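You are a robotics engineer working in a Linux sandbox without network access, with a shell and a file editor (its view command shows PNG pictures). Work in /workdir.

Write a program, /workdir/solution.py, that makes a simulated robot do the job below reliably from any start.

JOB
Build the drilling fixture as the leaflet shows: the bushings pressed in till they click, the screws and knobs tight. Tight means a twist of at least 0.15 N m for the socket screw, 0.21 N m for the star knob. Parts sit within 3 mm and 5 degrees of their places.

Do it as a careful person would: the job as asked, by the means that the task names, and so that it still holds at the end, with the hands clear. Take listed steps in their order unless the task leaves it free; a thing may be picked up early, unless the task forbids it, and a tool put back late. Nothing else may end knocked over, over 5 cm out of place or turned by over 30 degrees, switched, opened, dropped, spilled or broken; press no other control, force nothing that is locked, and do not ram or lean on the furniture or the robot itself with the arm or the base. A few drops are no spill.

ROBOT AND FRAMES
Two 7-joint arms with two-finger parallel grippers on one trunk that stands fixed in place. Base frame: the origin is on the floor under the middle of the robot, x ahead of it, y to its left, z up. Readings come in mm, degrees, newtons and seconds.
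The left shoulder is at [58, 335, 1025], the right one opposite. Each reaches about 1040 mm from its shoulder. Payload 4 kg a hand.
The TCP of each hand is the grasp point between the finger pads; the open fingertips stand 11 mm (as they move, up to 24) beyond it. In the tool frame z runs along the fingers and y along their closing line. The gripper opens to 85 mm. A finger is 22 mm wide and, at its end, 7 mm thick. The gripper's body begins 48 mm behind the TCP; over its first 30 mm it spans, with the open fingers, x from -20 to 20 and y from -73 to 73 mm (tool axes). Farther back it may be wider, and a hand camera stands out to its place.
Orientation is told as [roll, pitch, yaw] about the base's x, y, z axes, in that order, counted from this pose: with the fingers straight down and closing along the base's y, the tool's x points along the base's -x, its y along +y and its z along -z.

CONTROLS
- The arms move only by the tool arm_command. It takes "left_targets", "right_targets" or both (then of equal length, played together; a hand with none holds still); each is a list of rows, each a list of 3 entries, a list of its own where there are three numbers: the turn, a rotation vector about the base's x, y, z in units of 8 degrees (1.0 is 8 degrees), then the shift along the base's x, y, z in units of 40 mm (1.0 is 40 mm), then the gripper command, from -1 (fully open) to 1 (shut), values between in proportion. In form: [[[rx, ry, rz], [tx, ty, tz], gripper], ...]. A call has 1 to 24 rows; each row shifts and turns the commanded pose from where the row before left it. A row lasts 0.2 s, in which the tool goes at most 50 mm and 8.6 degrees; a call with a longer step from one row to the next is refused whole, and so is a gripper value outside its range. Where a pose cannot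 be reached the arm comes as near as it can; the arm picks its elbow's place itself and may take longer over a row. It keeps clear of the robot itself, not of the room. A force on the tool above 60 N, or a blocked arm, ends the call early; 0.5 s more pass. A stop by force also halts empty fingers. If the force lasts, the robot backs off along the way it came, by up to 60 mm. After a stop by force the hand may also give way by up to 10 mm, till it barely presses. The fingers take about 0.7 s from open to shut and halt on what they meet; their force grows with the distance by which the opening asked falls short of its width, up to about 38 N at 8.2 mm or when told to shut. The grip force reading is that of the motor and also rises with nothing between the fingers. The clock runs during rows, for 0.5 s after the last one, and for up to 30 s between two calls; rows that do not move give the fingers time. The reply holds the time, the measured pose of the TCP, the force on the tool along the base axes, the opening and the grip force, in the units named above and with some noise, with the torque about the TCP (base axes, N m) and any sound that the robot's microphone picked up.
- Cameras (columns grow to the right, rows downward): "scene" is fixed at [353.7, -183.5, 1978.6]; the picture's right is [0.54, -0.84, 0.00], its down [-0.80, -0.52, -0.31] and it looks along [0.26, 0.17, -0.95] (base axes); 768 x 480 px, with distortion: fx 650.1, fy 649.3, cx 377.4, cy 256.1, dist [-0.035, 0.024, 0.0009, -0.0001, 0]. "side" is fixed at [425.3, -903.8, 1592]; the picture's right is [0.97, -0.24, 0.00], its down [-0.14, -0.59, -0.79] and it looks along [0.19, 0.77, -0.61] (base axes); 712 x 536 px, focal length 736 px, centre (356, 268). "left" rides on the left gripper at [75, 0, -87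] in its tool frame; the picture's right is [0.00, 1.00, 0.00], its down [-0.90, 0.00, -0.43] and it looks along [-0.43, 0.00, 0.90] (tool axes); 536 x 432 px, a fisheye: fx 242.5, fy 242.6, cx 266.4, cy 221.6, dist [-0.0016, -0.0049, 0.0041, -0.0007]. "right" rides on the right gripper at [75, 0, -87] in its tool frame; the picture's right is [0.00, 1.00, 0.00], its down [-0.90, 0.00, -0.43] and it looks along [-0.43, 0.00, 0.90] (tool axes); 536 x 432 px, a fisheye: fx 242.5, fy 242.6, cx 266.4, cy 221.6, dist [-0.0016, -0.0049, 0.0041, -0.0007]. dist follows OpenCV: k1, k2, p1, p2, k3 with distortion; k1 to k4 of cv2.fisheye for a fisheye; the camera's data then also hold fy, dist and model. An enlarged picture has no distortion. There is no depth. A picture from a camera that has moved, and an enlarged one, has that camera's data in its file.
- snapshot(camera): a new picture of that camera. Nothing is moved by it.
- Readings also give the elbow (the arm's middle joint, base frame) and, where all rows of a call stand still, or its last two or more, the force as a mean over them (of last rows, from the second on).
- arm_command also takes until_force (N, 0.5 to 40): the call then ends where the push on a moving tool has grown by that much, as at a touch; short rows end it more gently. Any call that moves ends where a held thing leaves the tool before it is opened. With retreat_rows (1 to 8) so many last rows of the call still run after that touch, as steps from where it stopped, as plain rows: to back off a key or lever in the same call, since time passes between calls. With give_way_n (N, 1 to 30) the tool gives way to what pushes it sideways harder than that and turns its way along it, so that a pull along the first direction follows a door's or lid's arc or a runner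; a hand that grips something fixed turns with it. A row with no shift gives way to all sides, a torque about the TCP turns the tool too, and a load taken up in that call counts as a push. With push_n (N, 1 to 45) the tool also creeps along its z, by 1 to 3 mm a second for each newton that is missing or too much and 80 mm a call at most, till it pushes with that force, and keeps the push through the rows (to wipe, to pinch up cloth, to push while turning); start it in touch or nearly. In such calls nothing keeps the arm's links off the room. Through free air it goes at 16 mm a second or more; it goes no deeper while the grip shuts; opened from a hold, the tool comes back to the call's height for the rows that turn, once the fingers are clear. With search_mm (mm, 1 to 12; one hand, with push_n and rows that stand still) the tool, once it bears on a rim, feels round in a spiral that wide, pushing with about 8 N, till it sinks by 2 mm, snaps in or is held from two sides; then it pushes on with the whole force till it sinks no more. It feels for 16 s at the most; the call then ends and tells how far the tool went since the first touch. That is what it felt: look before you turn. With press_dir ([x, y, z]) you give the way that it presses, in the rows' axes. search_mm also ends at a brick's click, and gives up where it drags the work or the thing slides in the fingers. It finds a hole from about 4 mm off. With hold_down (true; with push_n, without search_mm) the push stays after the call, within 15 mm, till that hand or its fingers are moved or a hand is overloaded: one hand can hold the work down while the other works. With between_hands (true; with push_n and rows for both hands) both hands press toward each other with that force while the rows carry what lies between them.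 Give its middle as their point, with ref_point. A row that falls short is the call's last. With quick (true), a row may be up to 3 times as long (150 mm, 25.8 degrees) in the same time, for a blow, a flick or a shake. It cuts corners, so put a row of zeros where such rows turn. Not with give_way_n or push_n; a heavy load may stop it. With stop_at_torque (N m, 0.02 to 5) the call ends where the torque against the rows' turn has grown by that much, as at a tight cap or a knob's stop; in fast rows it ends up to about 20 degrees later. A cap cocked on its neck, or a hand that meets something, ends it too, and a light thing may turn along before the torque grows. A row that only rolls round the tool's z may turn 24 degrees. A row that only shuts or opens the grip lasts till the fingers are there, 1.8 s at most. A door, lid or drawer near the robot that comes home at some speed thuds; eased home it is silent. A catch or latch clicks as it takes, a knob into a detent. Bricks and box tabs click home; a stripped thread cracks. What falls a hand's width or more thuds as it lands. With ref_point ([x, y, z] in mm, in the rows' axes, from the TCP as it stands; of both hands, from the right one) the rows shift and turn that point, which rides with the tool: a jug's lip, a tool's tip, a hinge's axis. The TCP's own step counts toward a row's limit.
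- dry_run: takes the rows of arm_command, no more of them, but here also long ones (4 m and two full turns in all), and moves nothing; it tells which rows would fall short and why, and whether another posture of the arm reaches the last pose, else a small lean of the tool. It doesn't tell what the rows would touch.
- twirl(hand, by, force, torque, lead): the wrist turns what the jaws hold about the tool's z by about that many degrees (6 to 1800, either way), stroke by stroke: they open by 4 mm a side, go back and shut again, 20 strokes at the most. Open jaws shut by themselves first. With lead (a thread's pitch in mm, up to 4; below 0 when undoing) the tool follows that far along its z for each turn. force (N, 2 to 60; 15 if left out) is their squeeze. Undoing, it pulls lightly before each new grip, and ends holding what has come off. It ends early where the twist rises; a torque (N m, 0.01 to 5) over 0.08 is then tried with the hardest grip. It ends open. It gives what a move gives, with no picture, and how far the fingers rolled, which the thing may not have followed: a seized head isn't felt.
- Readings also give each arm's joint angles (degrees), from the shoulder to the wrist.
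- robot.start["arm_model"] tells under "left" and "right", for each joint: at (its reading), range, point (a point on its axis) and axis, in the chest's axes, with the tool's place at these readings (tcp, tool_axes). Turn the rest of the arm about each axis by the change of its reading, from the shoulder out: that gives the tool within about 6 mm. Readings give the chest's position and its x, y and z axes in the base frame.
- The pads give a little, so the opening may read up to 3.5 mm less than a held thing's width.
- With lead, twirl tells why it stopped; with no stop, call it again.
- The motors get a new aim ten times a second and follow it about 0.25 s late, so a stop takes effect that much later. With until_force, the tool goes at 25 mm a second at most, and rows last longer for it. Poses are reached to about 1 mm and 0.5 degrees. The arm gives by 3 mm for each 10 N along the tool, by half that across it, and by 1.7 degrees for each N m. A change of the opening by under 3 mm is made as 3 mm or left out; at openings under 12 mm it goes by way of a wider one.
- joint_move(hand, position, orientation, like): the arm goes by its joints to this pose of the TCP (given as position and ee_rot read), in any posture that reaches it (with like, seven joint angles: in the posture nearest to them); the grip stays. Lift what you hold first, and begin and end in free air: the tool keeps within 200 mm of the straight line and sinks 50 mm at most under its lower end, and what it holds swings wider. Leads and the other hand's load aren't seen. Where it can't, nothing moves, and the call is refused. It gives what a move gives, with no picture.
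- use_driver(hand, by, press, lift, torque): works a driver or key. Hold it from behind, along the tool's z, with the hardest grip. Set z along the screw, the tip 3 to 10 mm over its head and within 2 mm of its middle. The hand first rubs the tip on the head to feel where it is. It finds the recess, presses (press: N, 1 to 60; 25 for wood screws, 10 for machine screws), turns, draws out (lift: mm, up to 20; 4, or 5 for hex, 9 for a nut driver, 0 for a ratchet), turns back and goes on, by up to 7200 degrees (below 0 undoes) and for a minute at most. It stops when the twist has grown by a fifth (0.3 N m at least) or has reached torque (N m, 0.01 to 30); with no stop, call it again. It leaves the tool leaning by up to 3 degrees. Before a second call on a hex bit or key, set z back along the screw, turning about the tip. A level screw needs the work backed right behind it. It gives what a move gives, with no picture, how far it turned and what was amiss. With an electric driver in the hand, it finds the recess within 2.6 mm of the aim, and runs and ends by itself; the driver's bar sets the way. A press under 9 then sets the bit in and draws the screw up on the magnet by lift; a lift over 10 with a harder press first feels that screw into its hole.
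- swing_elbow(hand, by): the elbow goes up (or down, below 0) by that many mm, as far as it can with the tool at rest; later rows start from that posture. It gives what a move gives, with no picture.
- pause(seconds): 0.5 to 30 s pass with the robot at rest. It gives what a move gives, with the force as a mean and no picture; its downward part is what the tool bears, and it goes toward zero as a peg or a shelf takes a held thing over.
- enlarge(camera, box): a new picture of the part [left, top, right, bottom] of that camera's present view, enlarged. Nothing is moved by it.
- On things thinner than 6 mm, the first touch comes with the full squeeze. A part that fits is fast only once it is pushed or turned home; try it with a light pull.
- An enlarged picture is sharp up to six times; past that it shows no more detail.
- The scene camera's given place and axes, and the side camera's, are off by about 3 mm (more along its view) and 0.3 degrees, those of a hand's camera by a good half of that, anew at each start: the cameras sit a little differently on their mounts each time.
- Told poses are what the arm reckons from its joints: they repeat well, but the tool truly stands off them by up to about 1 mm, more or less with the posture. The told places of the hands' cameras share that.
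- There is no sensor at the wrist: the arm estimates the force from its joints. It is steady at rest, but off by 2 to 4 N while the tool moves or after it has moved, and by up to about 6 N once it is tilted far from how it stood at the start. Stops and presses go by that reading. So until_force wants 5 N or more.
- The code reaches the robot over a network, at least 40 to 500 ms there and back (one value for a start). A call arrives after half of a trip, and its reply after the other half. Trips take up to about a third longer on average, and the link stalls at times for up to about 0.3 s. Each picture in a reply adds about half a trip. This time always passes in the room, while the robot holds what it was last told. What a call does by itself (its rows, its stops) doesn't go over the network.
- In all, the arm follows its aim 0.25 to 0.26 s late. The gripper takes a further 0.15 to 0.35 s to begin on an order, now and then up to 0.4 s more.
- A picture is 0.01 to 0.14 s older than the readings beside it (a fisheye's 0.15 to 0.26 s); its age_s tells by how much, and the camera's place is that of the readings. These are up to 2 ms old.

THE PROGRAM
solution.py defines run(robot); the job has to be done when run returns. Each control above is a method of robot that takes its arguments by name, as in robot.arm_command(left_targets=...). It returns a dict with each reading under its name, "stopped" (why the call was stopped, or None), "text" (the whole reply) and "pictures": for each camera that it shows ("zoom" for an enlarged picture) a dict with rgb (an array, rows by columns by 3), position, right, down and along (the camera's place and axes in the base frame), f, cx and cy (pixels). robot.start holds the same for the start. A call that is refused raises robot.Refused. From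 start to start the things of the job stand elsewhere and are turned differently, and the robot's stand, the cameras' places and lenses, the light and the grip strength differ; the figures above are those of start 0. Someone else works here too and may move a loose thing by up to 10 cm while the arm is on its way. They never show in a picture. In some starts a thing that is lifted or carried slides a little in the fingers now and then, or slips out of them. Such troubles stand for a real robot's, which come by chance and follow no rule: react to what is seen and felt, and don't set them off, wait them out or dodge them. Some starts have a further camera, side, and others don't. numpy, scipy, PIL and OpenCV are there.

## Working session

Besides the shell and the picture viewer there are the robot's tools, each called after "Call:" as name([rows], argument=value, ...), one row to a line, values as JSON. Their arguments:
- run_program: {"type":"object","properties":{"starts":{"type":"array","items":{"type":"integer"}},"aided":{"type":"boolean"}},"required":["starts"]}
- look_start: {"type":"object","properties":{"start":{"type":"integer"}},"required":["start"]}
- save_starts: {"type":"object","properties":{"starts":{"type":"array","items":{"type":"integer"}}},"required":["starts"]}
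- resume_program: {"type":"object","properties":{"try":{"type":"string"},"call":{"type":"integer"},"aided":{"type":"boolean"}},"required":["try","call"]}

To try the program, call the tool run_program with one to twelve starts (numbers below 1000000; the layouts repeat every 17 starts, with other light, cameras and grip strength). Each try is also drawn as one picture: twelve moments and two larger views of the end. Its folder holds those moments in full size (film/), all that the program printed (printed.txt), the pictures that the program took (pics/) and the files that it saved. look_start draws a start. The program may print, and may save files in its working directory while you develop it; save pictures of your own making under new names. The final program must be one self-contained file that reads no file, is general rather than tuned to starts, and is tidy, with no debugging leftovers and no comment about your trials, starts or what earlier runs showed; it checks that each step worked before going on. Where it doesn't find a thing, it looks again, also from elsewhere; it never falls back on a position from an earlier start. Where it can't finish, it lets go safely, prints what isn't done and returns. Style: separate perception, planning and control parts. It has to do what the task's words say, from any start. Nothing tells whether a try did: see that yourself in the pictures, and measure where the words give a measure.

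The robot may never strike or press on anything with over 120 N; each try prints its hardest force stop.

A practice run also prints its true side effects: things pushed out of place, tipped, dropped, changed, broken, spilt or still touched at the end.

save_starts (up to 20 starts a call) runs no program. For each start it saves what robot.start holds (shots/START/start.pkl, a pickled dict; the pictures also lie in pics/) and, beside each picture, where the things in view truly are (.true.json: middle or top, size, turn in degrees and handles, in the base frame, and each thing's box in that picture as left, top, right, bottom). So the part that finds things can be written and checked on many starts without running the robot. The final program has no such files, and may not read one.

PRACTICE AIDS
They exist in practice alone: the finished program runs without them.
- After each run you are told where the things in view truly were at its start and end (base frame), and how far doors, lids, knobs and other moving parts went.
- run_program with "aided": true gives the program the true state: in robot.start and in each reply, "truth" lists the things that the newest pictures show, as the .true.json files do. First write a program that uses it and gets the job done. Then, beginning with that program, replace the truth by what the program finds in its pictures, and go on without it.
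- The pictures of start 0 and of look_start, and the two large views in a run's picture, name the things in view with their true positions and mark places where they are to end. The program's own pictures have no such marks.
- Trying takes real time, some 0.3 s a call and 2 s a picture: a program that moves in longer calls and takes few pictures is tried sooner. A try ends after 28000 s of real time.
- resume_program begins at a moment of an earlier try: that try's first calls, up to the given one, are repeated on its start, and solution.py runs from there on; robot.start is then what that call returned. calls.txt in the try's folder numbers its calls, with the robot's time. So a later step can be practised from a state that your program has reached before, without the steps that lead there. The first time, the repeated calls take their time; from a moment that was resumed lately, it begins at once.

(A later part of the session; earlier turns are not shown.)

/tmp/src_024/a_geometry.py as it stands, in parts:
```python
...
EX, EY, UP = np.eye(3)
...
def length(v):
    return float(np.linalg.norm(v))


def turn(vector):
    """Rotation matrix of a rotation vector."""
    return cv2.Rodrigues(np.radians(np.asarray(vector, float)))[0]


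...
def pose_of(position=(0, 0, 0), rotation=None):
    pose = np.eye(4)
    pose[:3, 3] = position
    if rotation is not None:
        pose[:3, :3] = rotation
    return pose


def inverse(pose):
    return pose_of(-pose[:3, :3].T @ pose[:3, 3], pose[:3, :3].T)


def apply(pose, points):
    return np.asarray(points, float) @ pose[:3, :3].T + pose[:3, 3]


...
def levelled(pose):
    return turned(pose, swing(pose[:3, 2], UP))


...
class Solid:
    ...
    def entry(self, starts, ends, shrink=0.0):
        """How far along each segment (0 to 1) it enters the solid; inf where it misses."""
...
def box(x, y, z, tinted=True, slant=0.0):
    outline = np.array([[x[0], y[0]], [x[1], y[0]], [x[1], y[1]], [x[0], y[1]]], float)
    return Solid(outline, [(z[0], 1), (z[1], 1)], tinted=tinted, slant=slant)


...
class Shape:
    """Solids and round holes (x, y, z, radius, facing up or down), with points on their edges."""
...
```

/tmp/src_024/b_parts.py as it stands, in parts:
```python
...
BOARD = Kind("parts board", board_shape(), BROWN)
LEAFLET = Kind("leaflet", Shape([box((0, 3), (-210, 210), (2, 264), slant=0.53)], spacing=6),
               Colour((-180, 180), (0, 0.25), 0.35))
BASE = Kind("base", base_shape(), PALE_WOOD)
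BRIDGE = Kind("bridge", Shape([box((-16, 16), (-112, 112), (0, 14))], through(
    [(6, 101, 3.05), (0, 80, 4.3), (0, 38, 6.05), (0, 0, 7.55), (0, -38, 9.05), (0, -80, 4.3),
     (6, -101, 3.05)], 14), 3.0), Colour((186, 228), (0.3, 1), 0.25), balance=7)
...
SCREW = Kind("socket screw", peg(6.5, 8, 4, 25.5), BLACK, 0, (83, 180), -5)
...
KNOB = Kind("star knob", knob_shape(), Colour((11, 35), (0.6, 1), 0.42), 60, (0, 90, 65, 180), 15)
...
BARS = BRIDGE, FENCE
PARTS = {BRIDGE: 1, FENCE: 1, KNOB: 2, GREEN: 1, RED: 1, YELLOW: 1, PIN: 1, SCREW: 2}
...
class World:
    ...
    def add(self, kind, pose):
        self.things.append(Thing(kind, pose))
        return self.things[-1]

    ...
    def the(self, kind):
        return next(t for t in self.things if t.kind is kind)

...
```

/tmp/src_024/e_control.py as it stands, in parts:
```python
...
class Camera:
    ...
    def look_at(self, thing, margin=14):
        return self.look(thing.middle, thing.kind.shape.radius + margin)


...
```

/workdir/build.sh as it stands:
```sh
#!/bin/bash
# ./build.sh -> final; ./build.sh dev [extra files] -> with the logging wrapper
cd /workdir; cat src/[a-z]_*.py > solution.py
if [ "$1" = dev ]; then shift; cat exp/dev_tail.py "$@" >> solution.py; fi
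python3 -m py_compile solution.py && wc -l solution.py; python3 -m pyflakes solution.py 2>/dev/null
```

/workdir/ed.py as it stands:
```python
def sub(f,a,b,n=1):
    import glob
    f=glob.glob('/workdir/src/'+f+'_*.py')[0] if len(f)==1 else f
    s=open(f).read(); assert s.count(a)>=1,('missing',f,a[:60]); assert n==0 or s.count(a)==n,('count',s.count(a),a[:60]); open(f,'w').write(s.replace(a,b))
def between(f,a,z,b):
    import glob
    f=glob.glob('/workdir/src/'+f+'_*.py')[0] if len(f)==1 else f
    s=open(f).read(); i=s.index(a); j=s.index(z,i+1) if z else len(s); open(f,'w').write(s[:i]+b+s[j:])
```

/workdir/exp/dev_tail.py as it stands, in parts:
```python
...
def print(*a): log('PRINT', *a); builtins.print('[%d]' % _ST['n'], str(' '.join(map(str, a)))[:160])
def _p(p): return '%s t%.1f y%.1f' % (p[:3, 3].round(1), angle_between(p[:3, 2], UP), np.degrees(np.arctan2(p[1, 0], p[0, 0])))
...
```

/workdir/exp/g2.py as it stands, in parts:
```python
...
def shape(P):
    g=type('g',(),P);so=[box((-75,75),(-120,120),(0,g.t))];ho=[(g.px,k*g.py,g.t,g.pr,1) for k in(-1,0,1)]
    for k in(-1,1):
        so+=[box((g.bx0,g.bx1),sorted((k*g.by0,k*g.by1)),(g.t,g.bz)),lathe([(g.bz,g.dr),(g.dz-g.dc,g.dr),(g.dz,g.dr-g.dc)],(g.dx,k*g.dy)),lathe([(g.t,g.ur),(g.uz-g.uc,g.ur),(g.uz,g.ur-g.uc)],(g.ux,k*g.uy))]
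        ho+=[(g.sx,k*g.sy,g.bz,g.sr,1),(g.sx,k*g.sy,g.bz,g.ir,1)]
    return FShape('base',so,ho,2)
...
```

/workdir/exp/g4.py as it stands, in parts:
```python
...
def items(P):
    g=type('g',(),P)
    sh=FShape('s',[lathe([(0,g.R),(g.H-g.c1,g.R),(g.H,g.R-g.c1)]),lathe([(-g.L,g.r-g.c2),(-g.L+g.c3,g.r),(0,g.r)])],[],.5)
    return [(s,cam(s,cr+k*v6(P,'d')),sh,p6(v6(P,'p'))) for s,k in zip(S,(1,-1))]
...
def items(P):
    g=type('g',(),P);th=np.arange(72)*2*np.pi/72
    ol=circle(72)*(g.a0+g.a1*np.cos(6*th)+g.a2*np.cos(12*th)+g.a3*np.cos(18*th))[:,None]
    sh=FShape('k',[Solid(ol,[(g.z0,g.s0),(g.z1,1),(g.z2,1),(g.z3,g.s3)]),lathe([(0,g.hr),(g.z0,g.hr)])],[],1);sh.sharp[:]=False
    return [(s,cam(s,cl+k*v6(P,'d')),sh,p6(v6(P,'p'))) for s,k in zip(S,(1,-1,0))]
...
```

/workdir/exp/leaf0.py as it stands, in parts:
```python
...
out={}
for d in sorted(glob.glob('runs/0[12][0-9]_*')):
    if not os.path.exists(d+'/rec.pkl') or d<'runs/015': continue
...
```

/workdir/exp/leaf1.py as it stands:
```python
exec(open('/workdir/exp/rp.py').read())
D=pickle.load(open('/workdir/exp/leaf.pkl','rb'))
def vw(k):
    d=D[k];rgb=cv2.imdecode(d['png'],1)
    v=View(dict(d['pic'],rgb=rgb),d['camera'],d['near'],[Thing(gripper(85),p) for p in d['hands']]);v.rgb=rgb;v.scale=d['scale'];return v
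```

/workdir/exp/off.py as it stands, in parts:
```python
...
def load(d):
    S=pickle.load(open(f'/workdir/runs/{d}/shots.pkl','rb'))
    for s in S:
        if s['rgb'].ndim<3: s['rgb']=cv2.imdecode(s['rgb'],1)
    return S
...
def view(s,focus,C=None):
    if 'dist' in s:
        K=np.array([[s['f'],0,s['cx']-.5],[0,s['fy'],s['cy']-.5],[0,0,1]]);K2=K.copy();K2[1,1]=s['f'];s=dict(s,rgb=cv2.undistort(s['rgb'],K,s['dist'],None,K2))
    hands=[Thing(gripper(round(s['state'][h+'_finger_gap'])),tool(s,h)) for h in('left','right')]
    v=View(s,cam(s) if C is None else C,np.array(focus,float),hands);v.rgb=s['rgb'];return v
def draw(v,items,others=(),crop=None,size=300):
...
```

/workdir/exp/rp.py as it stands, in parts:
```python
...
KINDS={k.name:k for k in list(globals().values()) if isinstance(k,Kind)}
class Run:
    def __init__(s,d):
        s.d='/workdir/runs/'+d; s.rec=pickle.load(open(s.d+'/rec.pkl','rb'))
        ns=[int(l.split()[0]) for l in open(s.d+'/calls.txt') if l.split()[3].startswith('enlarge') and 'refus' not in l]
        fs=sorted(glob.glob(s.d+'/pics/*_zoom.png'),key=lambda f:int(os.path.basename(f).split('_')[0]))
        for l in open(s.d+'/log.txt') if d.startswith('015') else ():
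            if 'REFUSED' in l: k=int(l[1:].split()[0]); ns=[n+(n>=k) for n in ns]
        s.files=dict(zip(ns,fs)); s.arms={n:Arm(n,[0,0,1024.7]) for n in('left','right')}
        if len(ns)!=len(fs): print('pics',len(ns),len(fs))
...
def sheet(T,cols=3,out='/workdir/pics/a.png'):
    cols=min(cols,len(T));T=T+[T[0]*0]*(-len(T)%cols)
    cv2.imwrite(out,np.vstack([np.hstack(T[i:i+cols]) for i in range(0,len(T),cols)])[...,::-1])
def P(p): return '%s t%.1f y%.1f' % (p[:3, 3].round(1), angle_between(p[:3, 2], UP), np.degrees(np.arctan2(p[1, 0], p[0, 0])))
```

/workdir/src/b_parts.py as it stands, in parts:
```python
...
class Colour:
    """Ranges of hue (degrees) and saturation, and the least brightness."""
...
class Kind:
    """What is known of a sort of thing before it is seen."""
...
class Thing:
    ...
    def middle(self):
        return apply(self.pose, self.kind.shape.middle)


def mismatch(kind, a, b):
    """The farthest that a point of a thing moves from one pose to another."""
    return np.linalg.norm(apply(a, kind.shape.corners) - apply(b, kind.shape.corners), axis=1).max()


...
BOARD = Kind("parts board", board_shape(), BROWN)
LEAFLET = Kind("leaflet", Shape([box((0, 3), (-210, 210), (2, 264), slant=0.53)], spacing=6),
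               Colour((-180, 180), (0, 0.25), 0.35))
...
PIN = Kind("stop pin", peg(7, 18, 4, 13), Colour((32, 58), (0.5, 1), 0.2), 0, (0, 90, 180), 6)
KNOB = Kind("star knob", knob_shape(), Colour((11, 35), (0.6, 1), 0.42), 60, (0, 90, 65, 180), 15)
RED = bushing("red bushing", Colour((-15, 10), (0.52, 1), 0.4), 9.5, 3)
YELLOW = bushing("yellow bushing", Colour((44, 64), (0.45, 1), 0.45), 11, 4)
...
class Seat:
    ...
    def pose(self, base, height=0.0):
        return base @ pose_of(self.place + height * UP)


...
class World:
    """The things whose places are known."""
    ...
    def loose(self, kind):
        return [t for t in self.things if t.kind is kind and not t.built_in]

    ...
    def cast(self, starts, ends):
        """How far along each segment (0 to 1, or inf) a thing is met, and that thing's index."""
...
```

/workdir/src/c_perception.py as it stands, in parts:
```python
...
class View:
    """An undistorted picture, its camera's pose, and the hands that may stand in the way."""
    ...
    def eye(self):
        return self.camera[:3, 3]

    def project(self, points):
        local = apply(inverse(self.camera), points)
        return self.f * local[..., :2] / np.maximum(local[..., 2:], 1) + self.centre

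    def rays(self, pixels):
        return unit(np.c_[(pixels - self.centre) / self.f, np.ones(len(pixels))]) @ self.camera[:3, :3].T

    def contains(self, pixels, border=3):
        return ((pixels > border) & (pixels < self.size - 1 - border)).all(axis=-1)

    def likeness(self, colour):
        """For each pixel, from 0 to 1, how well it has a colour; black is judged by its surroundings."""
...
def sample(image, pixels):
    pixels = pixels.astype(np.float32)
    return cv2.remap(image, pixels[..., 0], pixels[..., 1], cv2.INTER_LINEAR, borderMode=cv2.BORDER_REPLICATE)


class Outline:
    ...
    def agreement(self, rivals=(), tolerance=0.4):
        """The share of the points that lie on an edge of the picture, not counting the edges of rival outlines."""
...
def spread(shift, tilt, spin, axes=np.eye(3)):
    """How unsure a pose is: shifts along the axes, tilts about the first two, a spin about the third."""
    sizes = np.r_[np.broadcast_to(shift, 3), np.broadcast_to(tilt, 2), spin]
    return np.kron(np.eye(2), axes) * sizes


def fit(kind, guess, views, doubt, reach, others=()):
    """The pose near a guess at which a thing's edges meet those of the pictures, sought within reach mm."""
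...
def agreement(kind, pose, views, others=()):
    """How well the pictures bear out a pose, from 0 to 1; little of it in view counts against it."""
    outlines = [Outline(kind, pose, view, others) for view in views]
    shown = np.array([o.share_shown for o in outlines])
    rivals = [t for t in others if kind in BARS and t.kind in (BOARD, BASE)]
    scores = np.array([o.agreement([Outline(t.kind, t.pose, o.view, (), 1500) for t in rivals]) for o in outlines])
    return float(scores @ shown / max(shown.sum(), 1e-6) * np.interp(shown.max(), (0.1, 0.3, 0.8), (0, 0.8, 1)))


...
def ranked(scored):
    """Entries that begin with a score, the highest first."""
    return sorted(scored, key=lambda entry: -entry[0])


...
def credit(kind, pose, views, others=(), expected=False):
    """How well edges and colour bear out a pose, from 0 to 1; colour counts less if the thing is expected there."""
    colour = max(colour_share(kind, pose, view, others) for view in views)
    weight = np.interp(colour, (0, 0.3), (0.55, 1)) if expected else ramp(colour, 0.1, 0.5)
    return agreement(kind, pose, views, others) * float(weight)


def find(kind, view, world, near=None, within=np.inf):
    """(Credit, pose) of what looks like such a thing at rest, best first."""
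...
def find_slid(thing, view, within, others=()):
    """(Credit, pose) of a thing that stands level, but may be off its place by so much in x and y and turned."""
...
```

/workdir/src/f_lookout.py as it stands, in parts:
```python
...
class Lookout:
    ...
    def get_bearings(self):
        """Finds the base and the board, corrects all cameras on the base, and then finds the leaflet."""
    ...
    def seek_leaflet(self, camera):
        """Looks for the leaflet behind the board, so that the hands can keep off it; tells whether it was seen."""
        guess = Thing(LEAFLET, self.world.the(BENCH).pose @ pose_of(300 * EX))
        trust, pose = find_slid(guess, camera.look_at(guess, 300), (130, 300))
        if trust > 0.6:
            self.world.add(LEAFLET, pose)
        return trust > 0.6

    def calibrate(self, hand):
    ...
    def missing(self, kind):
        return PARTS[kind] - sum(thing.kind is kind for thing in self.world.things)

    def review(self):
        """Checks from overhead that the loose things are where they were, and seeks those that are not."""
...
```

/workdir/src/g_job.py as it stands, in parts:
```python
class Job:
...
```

```bash
cd /workdir; export OMP_NUM_THREADS=1; cat > exp/bear.py <<'E'

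# ---- practice only: bearings and the first survey of the parts ----
def _build(self):
    self.lookout.get_bearings()
    self.lookout.review()
    gone = [k.name for k in PARTS if self.lookout.missing(k)]
    self.lookout.review()
    print('MISSING', gone, [k.name for k in PARTS if self.lookout.missing(k)])
    print('FOUND', '; '.join('%s %d %d %d' % (t.kind.name.split()[-1][:5], *t.middle.round()) for t in self.world.things if t.kind in (BRIDGE, KNOB, SCREW)))
    print('LEAF', [_p(inverse(self.world.the(BOARD).pose) @ t.pose) for t in self.world.loose(LEAFLET)])
Job.build = _build
Job.finish = lambda self: None
E
bash build.sh dev exp/bear.py
```

```text
2393 solution.py
```

Call:
run_program(starts=[113,244,209,219,26,500,501])

```text
start 113: the program ran to its end; ended at 194 s after 90 calls; force stops 0; side effects: none; picture: runs/025_start113/film.png
truly, at the start (base frame, mm): bushing bridge middle [867.0, -137.0, 756.0], turned -91.0 degrees; fixture fence middle [715.0, 32.0, 767.0], turned 0.0 degrees; stop pin middle [747.0, -345.0, 773.0], turned -90.0 degrees; socket screw middle [604.0, -419.0, 754.0], turned -34.0 degrees; socket screw middle [620.0, -199.0, 754.0], turned -137.0 degrees; star knob middle [705.0, 170.0, 762.0], turned 10.0 degrees; star knob middle [669.0, 264.0, 753.0], turned 71.0 degrees; red drill bushing middle [705.0, -345.0, 770.0], turned -90.0 degrees; yellow drill bushing middle [610.0, -345.0, 770.0], turned -90.0 degrees; green drill bushing middle [657.0, -345.0, 770.0], turned -90.0 degrees; t-handle hex key middle [760.0, -435.0, 812.0], turned -90.0 degrees
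truly, at the end (base frame, mm): bushing bridge middle [867.0, -137.0, 756.0], turned -91.0 degrees; fixture fence middle [715.0, 32.0, 767.0], turned 0.0 degrees; stop pin middle [747.0, -345.0, 773.0], turned -90.0 degrees; socket screw middle [604.0, -419.0, 754.0], turned -34.0 degrees; socket screw middle [620.0, -199.0, 754.0], turned -137.0 degrees; star knob middle [705.0, 170.0, 762.0], turned 10.0 degrees; star knob middle [669.0, 264.0, 753.0], turned 71.0 degrees; red drill bushing middle [705.0, -345.0, 770.0], turned -90.0 degrees; yellow drill bushing middle [610.0, -345.0, 770.0], turned -90.0 degrees; green drill bushing middle [657.0, -345.0, 770.0], turned -90.0 degrees
[90] MISSING [] []
[90] FOUND bridg 867 -136 756; knob 705 170 762; knob 669 265 753; screw 620 -197 755; screw 604 -418 755
[90] LEAF ['[172.7 -81.3  -9. ] t0.0 y-1.0']
[90] real 340 cpu 83 sim 116 MB 428

start 244: the program ran to its end; ended at 187 s after 107 calls; force stops 0; side effects: none; picture: runs/025_start244/film.png
truly, at the start (base frame, mm): bushing bridge middle [774.0, 298.0, 757.0], turned 85.0 degrees; fixture fence middle [715.0, 132.0, 767.0], turned 0.0 degrees; stop pin middle [747.0, -245.0, 773.0], turned -90.0 degrees; socket screw middle [818.0, -207.0, 754.0], turned 55.0 degrees; socket screw middle [550.0, -62.0, 754.0], turned 120.0 degrees; star knob middle [855.0, 292.0, 762.0], turned 125.0 degrees; star knob middle [711.0, 366.0, 753.0], turned -96.0 degrees; red drill bushing middle [705.0, -245.0, 770.0], turned -90.0 degrees; yellow drill bushing middle [610.0, -245.0, 770.0], turned -90.0 degrees; green drill bushing middle [657.0, -245.0, 770.0], turned -90.0 degrees; t-handle hex key middle [760.0, -335.0, 812.0], turned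 -90.0 degrees; fixture parts board middle [715.0, -50.0, 769.0], turned -90.0 degrees; drilling fixture base middle [725.0, -50.0, 777.0], turned -90.0 degrees
truly, at the end (base frame, mm): bushing bridge middle [774.0, 298.0, 757.0], turned 85.0 degrees; fixture fence middle [715.0, 132.0, 767.0], turned 0.0 degrees; stop pin middle [747.0, -245.0, 773.0], turned -90.0 degrees; socket screw middle [818.0, -207.0, 754.0], turned 55.0 degrees; socket screw middle [550.0, -62.0, 754.0], turned 120.0 degrees; star knob middle [855.0, 292.0, 762.0], turned 125.0 degrees; star knob middle [711.0, 366.0, 753.0], turned -96.0 degrees; red drill bushing middle [705.0, -245.0, 770.0], turned -90.0 degrees; yellow drill bushing middle [610.0, -245.0, 770.0], turned -90.0 degrees; green drill bushing middle [657.0, -245.0, 770.0], turned -90.0 degrees; hinge box middle [610.0, -685.0, 748.0], turned -6.0 degrees
[107] MISSING ['star knob'] ['star knob']
[107] FOUND bridg 774 298 757; knob 712 366 753; screw 816 -208 755; screw 550 -62 755
[107] LEAF ['[ 220.  -115.1   -9. ] t0.0 y0.7']
[107] real 387 cpu 111 sim 102 MB 444

start 209: the program ran to its end; ended at 187 s after 98 calls; force stops 0; side effects: none; picture: runs/025_start209/film.png
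truly, at the start (base frame, mm): bushing bridge middle [822.0, 338.0, 747.0], turned 6.0 degrees; fixture fence middle [696.0, 119.0, 767.0], turned 169.0 degrees; stop pin middle [747.0, -245.0, 773.0], turned -90.0 degrees; socket screw middle [618.0, -319.0, 754.0], turned -143.0 degrees; socket screw middle [537.0, -166.0, 745.0], turned -21.0 degrees; star knob middle [850.0, 59.0, 762.0], turned 17.0 degrees; star knob middle [602.0, 363.0, 753.0], turned -113.0 degrees; red drill bushing middle [705.0, -245.0, 770.0], turned -90.0 degrees; yellow drill bushing middle [610.0, -245.0, 770.0], turned -90.0 degrees; green drill bushing middle [657.0, -245.0, 770.0], turned -90.0 degrees; t-handle hex key middle [760.0, -335.0, 812.0], turned -90.0 degrees; fixture parts board middle [715.0, -50.0, 769.0], turned -90.0 degrees; drilling fixture base middle [725.0, -50.0, 777.0], turned -90.0 degrees
truly, at the end (base frame, mm): bushing bridge middle [822.0, 338.0, 747.0], turned 6.0 degrees; fixture fence middle [696.0, 119.0, 767.0], turned 169.0 degrees; stop pin middle [747.0, -245.0, 773.0], turned -90.0 degrees; socket screw middle [618.0, -319.0, 754.0], turned -143.0 degrees; socket screw middle [537.0, -166.0, 745.0], turned -21.0 degrees; star knob middle [850.0, 59.0, 762.0], turned 17.0 degrees; star knob middle [602.0, 363.0, 753.0], turned -113.0 degrees; red drill bushing middle [705.0, -245.0, 770.0], turned -90.0 degrees; yellow drill bushing middle [610.0, -245.0, 770.0], turned -90.0 degrees; green drill bushing middle [657.0, -245.0, 770.0], turned -90.0 degrees; hinge box middle [610.0, -685.0, 748.0], turned -6.0 degrees
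[98] MISSING [] []
[98] FOUND bridg 822 338 748; knob 850 58 763; knob 602 363 754; screw 619 -320 756; screw 538 -166 747
[98] LEAF ['[248.3  89.7  -9. ] t0.0 y1.3']
[98] real 345 cpu 75 sim 121 MB 387

start 219: the program ran to its end; ended at 231 s after 91 calls; force stops 0; side effects: none; picture: runs/025_start219/film.png
truly, at the start (base frame, mm): bushing bridge middle [835.0, 281.0, 754.0], turned 113.0 degrees; fixture fence middle [715.0, 82.0, 767.0], turned 0.0 degrees; stop pin middle [747.0, -295.0, 773.0], turned -90.0 degrees; socket screw middle [856.0, -315.0, 754.0], turned 50.0 degrees; socket screw middle [655.0, -383.0, 754.0], turned -63.0 degrees; star knob middle [598.0, 242.0, 762.0], turned -35.0 degrees; star knob middle [591.0, 306.0, 753.0], turned 14.0 degrees; red drill bushing middle [705.0, -295.0, 770.0], turned -90.0 degrees; yellow drill bushing middle [610.0, -295.0, 770.0], turned -90.0 degrees; green drill bushing middle [657.0, -295.0, 770.0], turned -90.0 degrees; t-handle hex key middle [760.0, -385.0, 812.0], turned -90.0 degrees; fixture parts board middle [715.0, -100.0, 769.0], turned -90.0 degrees; drilling fixture base middle [725.0, -100.0, 777.0], turned -90.0 degrees
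truly, at the end (base frame, mm): bushing bridge middle [835.0, 281.0, 754.0], turned 113.0 degrees; fixture fence middle [715.0, 82.0, 767.0], turned 0.0 degrees; stop pin middle [747.0, -295.0, 773.0], turned -90.0 degrees; socket screw middle [856.0, -315.0, 754.0], turned 50.0 degrees; socket screw middle [655.0, -383.0, 754.0], turned -63.0 degrees; star knob middle [598.0, 242.0, 762.0], turned -35.0 degrees; star knob middle [591.0, 306.0, 753.0], turned 14.0 degrees; red drill bushing middle [705.0, -295.0, 770.0], turned -90.0 degrees; yellow drill bushing middle [610.0, -295.0, 770.0], turned -90.0 degrees; green drill bushing middle [657.0, -295.0, 770.0], turned -90.0 degrees
[91] MISSING [] []
[91] FOUND bridg 835 281 754; knob 591 306 753; knob 598 242 762; screw 856 -315 755; screw 654 -382 755
[91] LEAF ['[252.8   3.4  -9. ] t0.0 y-4.7']
[91] real 417 cpu 138 sim 116 MB 421

start 26: the program ran to its end; ended at 167 s after 90 calls; force stops 0; side effects: none; picture: runs/025_start26/film.png
truly, at the start (base frame, mm): bushing bridge middle [655.0, 201.0, 756.0], turned -107.0 degrees; fixture fence middle [715.0, 32.0, 767.0], turned 0.0 degrees; stop pin middle [747.0, -345.0, 773.0], turned -90.0 degrees; socket screw middle [584.0, -228.0, 754.0], turned 158.0 degrees; socket screw middle [856.0, -71.0, 754.0], turned -95.0 degrees; star knob middle [796.0, 247.0, 753.0], turned -166.0 degrees; star knob middle [558.0, -2.0, 762.0], turned -120.0 degrees; red drill bushing middle [705.0, -345.0, 770.0], turned -90.0 degrees; yellow drill bushing middle [610.0, -345.0, 770.0], turned -90.0 degrees; green drill bushing middle [657.0, -345.0, 770.0], turned -90.0 degrees; t-handle hex key middle [760.0, -435.0, 812.0], turned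 -90.0 degrees; fixture parts board middle [715.0, -150.0, 769.0], turned -90.0 degrees; drilling fixture base middle [725.0, -150.0, 777.0], turned -90.0 degrees
truly, at the end (base frame, mm): bushing bridge middle [655.0, 201.0, 756.0], turned -107.0 degrees; fixture fence middle [715.0, 32.0, 767.0], turned 0.0 degrees; stop pin middle [747.0, -345.0, 773.0], turned -90.0 degrees; socket screw middle [584.0, -228.0, 754.0], turned 158.0 degrees; socket screw middle [856.0, -71.0, 754.0], turned -95.0 degrees; star knob middle [796.0, 247.0, 753.0], turned -166.0 degrees; star knob middle [558.0, -2.0, 762.0], turned -120.0 degrees; red drill bushing middle [705.0, -345.0, 770.0], turned -90.0 degrees; yellow drill bushing middle [610.0, -345.0, 770.0], turned -90.0 degrees; green drill bushing middle [657.0, -345.0, 770.0], turned -90.0 degrees
[90] MISSING [] []
[90] FOUND bridg 657 203 750; knob 558 -2 762; knob 795 247 753; screw 856 -70 755; screw 584 -228 755
[90] LEAF ['[232.6 -32.5  -9. ] t0.0 y10.7']
[90] real 281 cpu 68 sim 100 MB 437

start 500: the program ran to its end; ended at 178 s after 95 calls; force stops 0; side effects: none; picture: runs/025_start500/film.png
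truly, at the start (base frame, mm): bushing bridge middle [598.0, 332.0, 759.0], turned 131.0 degrees; fixture fence middle [867.0, 170.0, 760.0], turned -92.0 degrees; stop pin middle [747.0, -145.0, 773.0], turned -90.0 degrees; socket screw middle [665.0, -210.0, 754.0], turned -104.0 degrees; socket screw middle [621.0, 28.0, 754.0], turned -150.0 degrees; star knob middle [822.0, 368.0, 762.0], turned -50.0 degrees; star knob middle [732.0, 396.0, 762.0], turned 56.0 degrees; red drill bushing middle [705.0, -145.0, 770.0], turned -90.0 degrees; yellow drill bushing middle [610.0, -145.0, 770.0], turned -90.0 degrees; green drill bushing middle [657.0, -145.0, 770.0], turned -90.0 degrees; t-handle hex key middle [760.0, -235.0, 812.0], turned -90.0 degrees; fixture parts board middle [715.0, 50.0, 769.0], turned -90.0 degrees; drilling fixture base middle [725.0, 50.0, 777.0], turned -90.0 degrees
truly, at the end (base frame, mm): bushing bridge middle [598.0, 332.0, 759.0], turned 131.0 degrees; fixture fence middle [867.0, 170.0, 760.0], turned -92.0 degrees; stop pin middle [747.0, -145.0, 773.0], turned -90.0 degrees; socket screw middle [665.0, -210.0, 754.0], turned -104.0 degrees; socket screw middle [621.0, 28.0, 754.0], turned -150.0 degrees; star knob middle [822.0, 368.0, 762.0], turned -50.0 degrees; star knob middle [732.0, 396.0, 762.0], turned 56.0 degrees; red drill bushing middle [705.0, -145.0, 770.0], turned -90.0 degrees; yellow drill bushing middle [610.0, -145.0, 770.0], turned -90.0 degrees; green drill bushing middle [657.0, -145.0, 770.0], turned -90.0 degrees; hinge box middle [610.0, -585.0, 748.0], turned -6.0 degrees
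[95] MISSING [] []
[95] FOUND bridg 598 331 759; knob 732 395 762; knob 822 367 762; screw 621 28 755; screw 664 -210 755
[95] LEAF ['[253.3   4.8  -9. ] t0.0 y1.0']
[95] real 326 cpu 74 sim 115 MB 428

start 501: the program ran to its end; ended at 177 s after 90 calls; force stops 0; side effects: none; picture: runs/025_start501/film.png
truly, at the start (base frame, mm): bushing bridge middle [555.0, 86.0, 756.0], turned -106.0 degrees; fixture fence middle [842.0, 229.0, 751.0], turned -7.0 degrees; stop pin middle [747.0, -345.0, 773.0], turned -90.0 degrees; socket screw middle [658.0, -306.0, 754.0], turned -137.0 degrees; socket screw middle [596.0, -213.0, 754.0], turned -84.0 degrees; star knob middle [709.0, 24.0, 762.0], turned 2.0 degrees; star knob middle [689.0, 301.0, 753.0], turned -130.0 degrees; red drill bushing middle [705.0, -345.0, 770.0], turned -90.0 degrees; yellow drill bushing middle [610.0, -345.0, 770.0], turned -90.0 degrees; green drill bushing middle [657.0, -345.0, 770.0], turned -90.0 degrees; t-handle hex key middle [760.0, -435.0, 812.0], turned -90.0 degrees; fixture parts board middle [715.0, -150.0, 769.0], turned -90.0 degrees; drilling fixture base middle [725.0, -150.0, 777.0], turned -90.0 degrees
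truly, at the end (base frame, mm): bushing bridge middle [555.0, 86.0, 756.0], turned -106.0 degrees; fixture fence middle [842.0, 229.0, 751.0], turned -7.0 degrees; stop pin middle [747.0, -345.0, 773.0], turned -90.0 degrees; socket screw middle [658.0, -306.0, 754.0], turned -137.0 degrees; socket screw middle [596.0, -213.0, 754.0], turned -84.0 degrees; star knob middle [709.0, 24.0, 762.0], turned 2.0 degrees; star knob middle [689.0, 301.0, 753.0], turned -130.0 degrees; red drill bushing middle [705.0, -345.0, 770.0], turned -90.0 degrees; yellow drill bushing middle [610.0, -345.0, 770.0], turned -90.0 degrees; green drill bushing middle [657.0, -345.0, 770.0], turned -90.0 degrees
[90] MISSING [] []
[90] FOUND bridg 556 86 756; knob 709 24 762; knob 690 301 753; screw 596 -212 755; screw 659 -305 755
[90] LEAF ['[206.7  68.8  -9. ] t0.0 y0.4']
[90] real 339 cpu 74 sim 106 MB 407
```

```bash
cd /workdir; export OMP_NUM_THREADS=1; grep -h "find_slid" runs/025_*/log.txt | cut -c1-110; grep "star knob" runs/025_start244/log.txt | cut -c1-110 | head -12
python - <<'E'
exec(open('/workdir/exp/rp.py').read())
R=Run('025_start113');i=[k for k,r in enumerate(R.rec) if r[0]=='find_slid'][1];_,a,r=R[i];v=a[1]
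B=a[0].pose@pose_of((-300,0,0));g=B@pose_of((203,-86,0),turn(-4.3*UP));t=fit(LEAFLET,g,[v],spread((4,4,0),0,1),5)
print(r[0],credit(LEAFLET,t,[v],(),True),P(inverse(B)@t),v.size,v.scale)
m=apply(t,LEAFLET.shape.middle)
sheet([draw(v,[(LEAFLET,p)],(),(m,300),600) for p in (r[1],t)],2)
E
```

```text
[10 24s]   #7 find_slid parts board 0.81 [ 708.5 -154.   744.1] t0.0 y-0.3 (0.7s)
[54 116s]   #39 find_slid leaflet 0.64 [ 888.4 -230.4  740.5] t0.0 y-1.0 (1.3s)
[10 23s]   #7 find_slid parts board 0.81 [714.8 -51.9 755.5] t0.0 y0.3 (0.8s)
[55 100s]   #39 find_slid leaflet 0.44 [965.2  40.3 741. ] t0.0 y1.8 (1.3s)
[60 111s]   #41 find_slid leaflet 0.67 [964.   34.3 741. ] t0.0 y1.6 (1.3s)
[10 23s]   #7 find_slid parts board 0.79 [713.8 -99.3 755.2] t0.0 y-0.2 (0.7s)
[55 116s]   #39 find_slid leaflet 0.66 [960.9 -94.6 740.6] t0.0 y-5.5 (1.4s)
[11 23s]   #7 find_slid parts board 0.79 [712.2 -48.4 746.8] t0.0 y-0.1 (0.8s)
[58 102s]   #39 find_slid leaflet 0.79 [ 934.1 -166.2  740.3] t0.0 y0.5 (1.3s)
[9 19s]   #7 find_slid parts board 0.76 [ 715.9 -150.9  749.9] t0.0 y-0.1 (0.8s)
[54 100s]   #39 find_slid leaflet 0.66 [ 950.4 -183.8  740.5] t0.0 y11.9 (1.3s)
[10 23s]   #7 find_slid parts board 0.77 [719.5  42.5 755. ] t0.0 y-0.0 (0.7s)
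[56 115s]   #39 find_slid leaflet 0.77 [968.3  54.8 740.2] t0.0 y0.9 (1.2s)
[9 18s]   #7 find_slid parts board 0.83 [ 717.6 -155.4  749.5] t0.0 y-0.1 (0.7s)
[54 106s]   #39 find_slid leaflet 0.83 [922.1 -81.3 740.5] t0.0 y0.4 (1.2s)
[73 102s]   #68 find star knob [0.89 0.58 0.48] [712.  366.2 740.3] t0.5 y-5.7 (0.3s)
[73 102s]   #70 find star knob [0.98 0.7  0.5 ] [711.8 366.2 740.3] t0.2 y-5.8 (0.5s)
[73 102s]   #72 find star knob [0.87 0.59 0.48] [711.9 366.1 740.3] t0.4 y-5.6 (0.3s)
[73 102s]   #74 find star knob [0.91 0.59 0.45] [711.8 366.2 740.3] t0.3 y54.2 (0.5s)
[74 102s]   #75 find star knob [1.   0.52 0.4 ] [711.9 366.2 740.3] t0.4 y-5.9 (0.4s)
[75 102s]   #76 find star knob [0.52 0.17 0.17] [855.6 291.3 749.3] t0.7 y34.7 (0.4s)
[90 102s]   #143 fit star knob [711.8 366.3 740.3] t0.6 y-5.8 d[-0.11  0.06  0.  ] a0.3 (0.0s)
[90 102s]   #144 credit star knob 1.00 (0.0s)
[106 102s]   #162 find star knob [0.46 0.18 0.17] [855.5 291.4 749.3] t0.4 y34.8 (0.4s)
[106 102s]   #166 find star knob [0.46 0.2  0.18] [855.5 291.4 749.3] t0.3 y34.7 (0.4s)
[107 102s]   #167 find star knob [0.52 0.16 0.16] [855.6 291.4 749.3] t0.4 y34.8 (0.4s)
[107 102s] PRINT MISSING ['star knob'] ['star knob']
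0.6399242409658079 0.6762311116693042 [203.1 -86.5   0. ] t0.0 y-4.3 [768 480] 0.6806017764972128
```

View /workdir/pics/a.png

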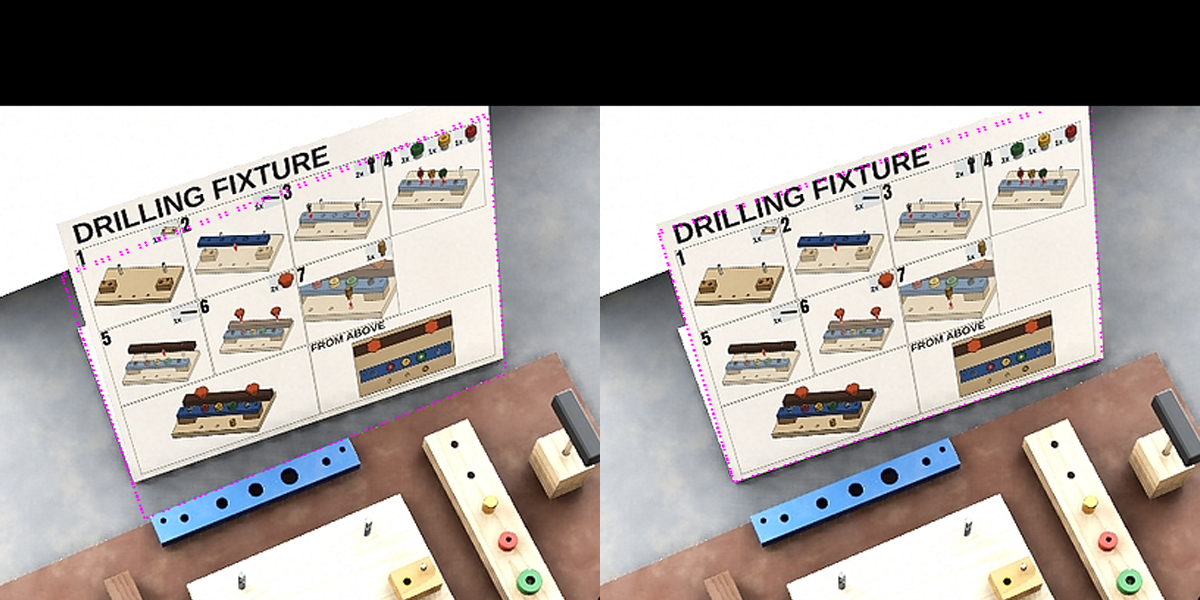

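```bash
cd /workdir; export OMP_NUM_THREADS=1; cat > exp/leaf2.py <<'E'
exec(open('/workdir/exp/leaf1.py').read())
S=[]
for k,d in list(D.items())[::2]:
    if '244' in k: continue
    v=vw(k);b=levelled(d['board'])
    S.append((v,find_slid(Thing(LEAFLET,b@pose_of((300,0,-9))),v,(130,300))[1]))
def score(L,ang,z0=2,w=210):
    K=Kind('leaflet',Shape([box((0,3),(-w,w),(z0,z0+L*np.cos(np.radians(ang))),slant=np.tan(np.radians(ang)))],spacing=6),LEAFLET.colour)
    return np.array([max(agreement(K,fit(K,p,[v],spread((5,5,0),0,1),r),[v]) for r in (5,12)) for v,p in S])
for L in (297,302,307):
    print(L,' '.join('%d:%.3f'%(a,score(L,a).mean()) for a in (22,24,25,26,27,28,30)),flush=True)
E
timeout 570 python exp/leaf2.py
```

```text
297 22:0.573 24:0.601 25:0.623 26:0.646 27:0.742 28:0.783 30:0.785
302 22:0.552 24:0.616 25:0.686 26:0.732 27:0.722 28:0.816 30:0.840
307 22:0.581 24:0.683 25:0.672 26:0.718 27:0.793 28:0.738 30:0.775
```

```bash
cd /workdir; export OMP_NUM_THREADS=1; sed -i 's/^for L in (297,302,307):/for L,z0,w in ((299,2,210),(301,2,210),(303,2,210),(301,0,210),(303,0,210),(301,1,212),(303,1,213)):/; s/print(L,/print(L,z0,w,/; s/score(L,a)/score(L,a,z0,w)/; s/for a in (22,24,25,26,27,28,30)/for a in (29,30,31,32)/' exp/leaf2.py; timeout 570 python exp/leaf2.py
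```

```text
299 2 210 29:0.788 30:0.864 31:0.857 32:0.697
301 2 210 29:0.871 30:0.899 31:0.769 32:0.731
303 2 210 29:0.876 30:0.770 31:0.796 32:0.744
301 0 210 29:0.866 30:0.871 31:0.746 32:0.696
303 0 210 29:0.885 30:0.810 31:0.761 32:0.754
301 1 212 29:0.814 30:0.890 31:0.765 32:0.748
303 1 213 29:0.741 30:0.680 31:0.717 32:0.711
```

```bash
cd /workdir; export OMP_NUM_THREADS=1; PYTHONPATH=. python - <<'E'
from ed import *
sub('b','(2, 264), slant=0.53)','(2, 262.7), slant=0.577)')
sub('c','if kind in BARS and t.kind in (BOARD, BASE)]','if kind in (*BARS, LEAFLET) and t.kind in (BOARD, BASE)]')
sub('f','camera.look_at(guess, 300), (130, 300))','camera.look_at(guess, 300), (130, 300), [self.world.the(BOARD)])')
sub('f','''        if trust > 0.6:
            self.world.add(LEAFLET, pose)
        return trust > 0.6
''','''        if trust > 0.65:
            self.world.add(LEAFLET, pose)
        return trust > 0.65
''')
E
(timeout 500 python - <<'E'
exec(open('/workdir/exp/leaf1.py').read())
o=[]
for k,d in D.items():
    if '244' in k: continue
    v=vw(k);b=levelled(d['board'])
    tl,pl=find_slid(Thing(LEAFLET,b@pose_of((300,0,-9))),v,(130,300),[Thing(BOARD,b)])
    o.append('%s %.2f/%.0f'%(k[9:],tl,mismatch(LEAFLET,pl,d['res'][0][1])))
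print('; '.join(o))
for d in sorted(glob.glob('runs/025_*')):
    R=Run(d[5:])
    for i in [k for k,r in enumerate(R.rec) if r[0]=='find_slid'][1:]:
        _,a,r=R[i];b=a[0].pose@pose_of((-300,0,9));t,p=find_slid(*a[:3],[Thing(BOARD,b)]);print(d[9:],'%.2f'%t,P(inverse(b)@p))
E
) > /tmp/o1 2>&1 &
cat > exp/col.py <<'E'
exec(open('/workdir/exp/rp.py').read())
def pix(kind,pose,view,others):
    corners = view.project(apply(pose, kind.shape.corners))
    low, high = np.maximum(corners.min(axis=0), 0), np.minimum(corners.max(axis=0), view.size - 1)
    pixels = np.stack(np.meshgrid(*np.linspace(low, high, 24).T), axis=-1).reshape(-1, 2)
    ends, into = view.eye + 2500 * view.rays(pixels), inverse(pose)
    entries = np.array([s.entry(apply(into, view.eye), apply(into, ends)) for s in kind.shape.solids])
    tinted = np.array([s.tinted for s in kind.shape.solids])[entries.argmin(axis=0)]
    unhidden = entries.min(axis=0) < World(list(others) + view.hands).cast(view.eye, ends)[0]
    pixels = pixels[tinted & unhidden & view.contains(pixels, 0)]
    return sample(view.image,pixels[None])[0] if len(pixels)>20 else None
out=[]
for d in sorted(glob.glob('runs/0[12][0-9]_*')):
    if not os.path.exists(d+'/rec.pkl') or d<'runs/016': continue
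    try:
        R=Run(d[5:]);seen={}
        for i,r in enumerate(R.rec[:900]):
            if r[0] not in('find','refit') or not r[3]: continue
            k=KINDS.get(r[2][0][1]);c,p=r[3][0] if r[0]=='find' else r[3]
            if k not in PARTS or k is SCREW or c<.45: continue
            key=(k.name,r[0],tuple((p[:2,3]/40).round()))
            if key in seen: continue
            _,a,_=R[i];v=a[1] if r[0]=='find' else a[2][0];O=a[2].things if r[0]=='find' else a[4]
            if agreement(k,p,[v],O)<.82: continue
            seen[key]=1;x=pix(k,p,v,O)
            if x is not None: out.append((d[14:],k.name,v.eye[2]>1400,x))
    except Exception as e: print(d,repr(e))
pickle.dump(out,open('exp/col.pkl','wb'));print(len(out))
E
timeout 570 python exp/col.py; wait; cat /tmp/o1
```

```text
1070
1 0.84/12; 10 0.99/12; 14 0.94/12; 4 0.96/13; 6 0.97/10; 7 0.82/11; 17 0.86/11; 19 0.93/10; 20 0.87/2; 22 0.90/11; 24 0.88/2; 28 0.93/12; 25 0.97/15; 26 0.76/930; 29 0.89/2; 30 0.87/3; 32 0.86/12; 33 0.90/11; 41 0.80/11; 21 0.84/2; 23 0.97/10; 27 0.97/11; 31 0.99/11; 36 0.86/11; 39 0.96/11; 106 0.91/11; 109 0.91/12; 112 0.90/2; 113 0.74/553; 116 0.98/11; 18 0.89/3; 36 0.86/11; 207 0.96/15; 208 0.95/11; 209 0.92/610; 210 0.94/12; 211 0.84/11; 215 0.88/2; 220 0.96/11; 219 0.88/22; 221 0.94/11; 227 0.85/2; 236 0.96/11; 261 0.96/12; 112 0.91/2; 113 0.74/554; 116 0.98/11; 230 0.88/2; 233 0.88/11; 240 0.92/3; 36 0.86/11
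start113 0.67 [202.7 -87.3  -9. ] t0.0 y-4.3
start209 0.91 [237.1  86.3  -9. ] t0.0 y1.4
start209 0.93 [236.8  87.   -9. ] t0.0 y1.2
start219 0.84 [245.9   5.4  -9. ] t0.0 y-5.4
start244 0.93 [ 210.3 -115.5   -9. ] t0.0 y0.7
start26 0.77 [232.5 -33.   -9. ] t0.0 y10.7
start500 0.89 [253.    4.8  -9. ] t0.0 y0.9
start501 0.84 [206.4  68.6  -9. ] t0.0 y0.4
```

```bash
cd /workdir; export OMP_NUM_THREADS=1; sed -i 's/trust > 0.65:/trust > 0.62:/; s/return trust > 0.65/return trust > 0.62/' src/f_lookout.py; cat > exp/col2.py <<'E'
exec(open('/workdir/exp/rp.py').read())
C=pickle.load(open('exp/col.pkl','rb'))
def share(k,x):
    v=View.__new__(View);v.image=x[None].astype(np.float32);v.maps={};return float(v.likeness(k.colour).mean())
for k in PARTS:
    rows=[]
    for d,n,over,x in C:
        if n!=k.name: continue
        h=cv2.cvtColor(x[None].astype(np.float32),cv2.COLOR_RGB2HSV)[0];h[:,0]=(h[:,0]-np.mean(k.colour.hue)+180)%360-180+np.mean(k.colour.hue)
        rows.append((share(k,x),d,'S' if over else 'H',np.median(h,axis=0)))
    if not rows: continue
    rows.sort(key=lambda r:r[0]);M=np.array([r[3] for r in rows])
    print(k.name,len(rows),k.colour.hue,k.colour.saturation,k.colour.brightness,'min',M.min(0),'max',M.max(0))
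    print('   ','; '.join('%.2f %s%s %s'%r for r in rows[:5]))
E
python exp/col2.py
```

```text
bridge 207 (186, 228) (0.3, 1) 0.25 min [205.15   0.38   0.39] max [219.72   0.72   0.99]
    0.72 113H [210.12   0.54   0.8 ]; 0.78 28S [218.17   0.7    0.47]; 0.79 215S [217.52   0.66   0.52]; 0.79 106H [210.08   0.59   0.65]; 0.79 18S [212.55   0.52   0.74]
fence 127 (0, 35) (0.17, 0.7) 0.15 min [17.71  0.22  0.25] max [28.87  0.56  0.78]
    0.70 209S [20.3   0.56  0.34]; 0.71 209S [20.39  0.56  0.34]; 0.76 28H [18.93  0.52  0.31]; 0.77 215H [22.83  0.53  0.44]; 0.77 215H [22.83  0.54  0.44]
star knob 254 (11, 35) (0.6, 1) 0.42 min [15.24  0.33  0.31] max [45.82  0.89  1.  ]
    0.32 244S [37.22  0.49  0.82]; 0.32 244S [37.18  0.49  0.82]; 0.44 20H [15.24  0.86  0.33]; 0.45 209H [15.72  0.88  0.31]; 0.47 244S [36.    0.56  0.81]
green bushing 118 (105, 160) (0.3, 1) 0.18 min [108.09   0.33   0.18] max [145.3    0.59   0.88]
    0.58 30H [108.09   0.44   0.23]; 0.66 30H [116.52   0.45   0.38]; 0.68 30S [113.92   0.45   0.46]; 0.68 219S [113.67   0.37   0.66]; 0.68 219S [113.44   0.36   0.69]
red bushing 141 (-15, 10) (0.52, 1) 0.4 min [-2.21  0.47  0.25] max [6.6  0.82 0.94]
    0.32 211H [0.81 0.67 0.31]; 0.33 209H [-0.45  0.72  0.25]; 0.39 27H [0.19 0.72 0.31]; 0.40 28H [1.33 0.79 0.29]; 0.41 30H [4.28 0.81 0.3 ]
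yellow bushing 122 (44, 64) (0.45, 1) 0.45 min [38.52  0.43  0.35] max [62.85  0.86  1.  ]
    0.22 30H [38.52  0.81  0.43]; 0.30 28H [41.1   0.86  0.35]; 0.38 220H [41.14  0.79  0.43]; 0.40 27H [45.95  0.72  0.36]; 0.46 21H [43.42  0.79  0.39]
stop pin 101 (32, 58) (0.5, 1) 0.2 min [29.91  0.38  0.1 ] max [50.73  0.9   0.93]
    0.38 28H [29.91  0.84  0.1 ]; 0.45 209H [36.05  0.81  0.12]; 0.50 211H [36.5   0.79  0.14]; 0.62 33H [36.36  0.87  0.17]; 0.63 30H [31.82  0.9   0.18]
```

```bash
cd /workdir; export OMP_NUM_THREADS=1; PYTHONPATH=. python - <<'E'
from ed import *
sub('b','Colour((11, 35), (0.6, 1), 0.42)','Colour((11, 37), (0.55, 1), 0.38)')
sub('b','Colour((-15, 10), (0.52, 1), 0.4)','Colour((-15, 10), (0.52, 1), 0.35)')
E
cat > /tmp/b.py <<'E'
exec(open('/workdir/exp/rp.py').read())
for d in sys.argv[1:]:
    R=Run(d);o={}
    for i,r in enumerate(R.rec[:170]):
        if r[0]=='find' and r[2][0][1] in('star knob','red bushing'):
            _,a,res=R[i];n=find(*a)
            for tag,rs in(('old',res),('new',n)):
                for c,p in rs:
                    L=o.setdefault((a[0].name[:4],tag),[]);L.append((c,p[:2,3]))
    def top(L):
        k=[]
        for c,p in ranked(L):
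            if all(length(p-q)>30 for _,q in k): k.append((c,p))
        return np.array([c for c,_ in k[:4]])
    print(d,*['%s %s %s'%(*k,top(L)) for k,L in o.items()],flush=True)
E
timeout 560 python /tmp/b.py 025_start244 025_start209 025_start219 025_start26 & timeout 560 python /tmp/b.py 025_start113 025_start500 025_start501 024_start116 024_start240; wait
```

```text
025_start244 star old [1.   0.52] star new [1.   0.87] red  old [0.96] red  new [0.96]
025_start113 star old [0.99 0.99 0.45 0.43] star new [0.99 0.99 0.45 0.44] red  old [0.97] red  new [0.97]
025_start500 star old [1.   0.98] star new [1.   0.98] red  old [0.97] red  new [0.97]
025_start501 star old [1.   0.99] star new [1.   0.99 0.33 0.24] red  old [0.97] red  new [0.97]
024_start116 star old [1.   0.87 0.41] star new [1.   0.88 0.41 0.26] red  old [0.97] red  new [0.97]
025_start209 star old [0.91 0.9  0.59] star new [0.91 0.9  0.58] red  old [0.99] red  new [0.99]
024_start240 star old [1.   0.97 0.43 0.26] star new [1.   0.96 0.52 0.43] red  old [0.96] red  new [0.96]
025_start219 star old [0.99 0.9  0.57 0.39] star new [0.99 0.91 0.57 0.57] red  old [0.96] red  new [0.96]
025_start26 star old [1.   0.94] star new [0.99 0.94 0.3  0.19] red  old [0.95] red  new [0.95]
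```

```bash
cd /workdir; bash build.sh dev exp/bear.py; true
```

```text
2393 solution.py
```

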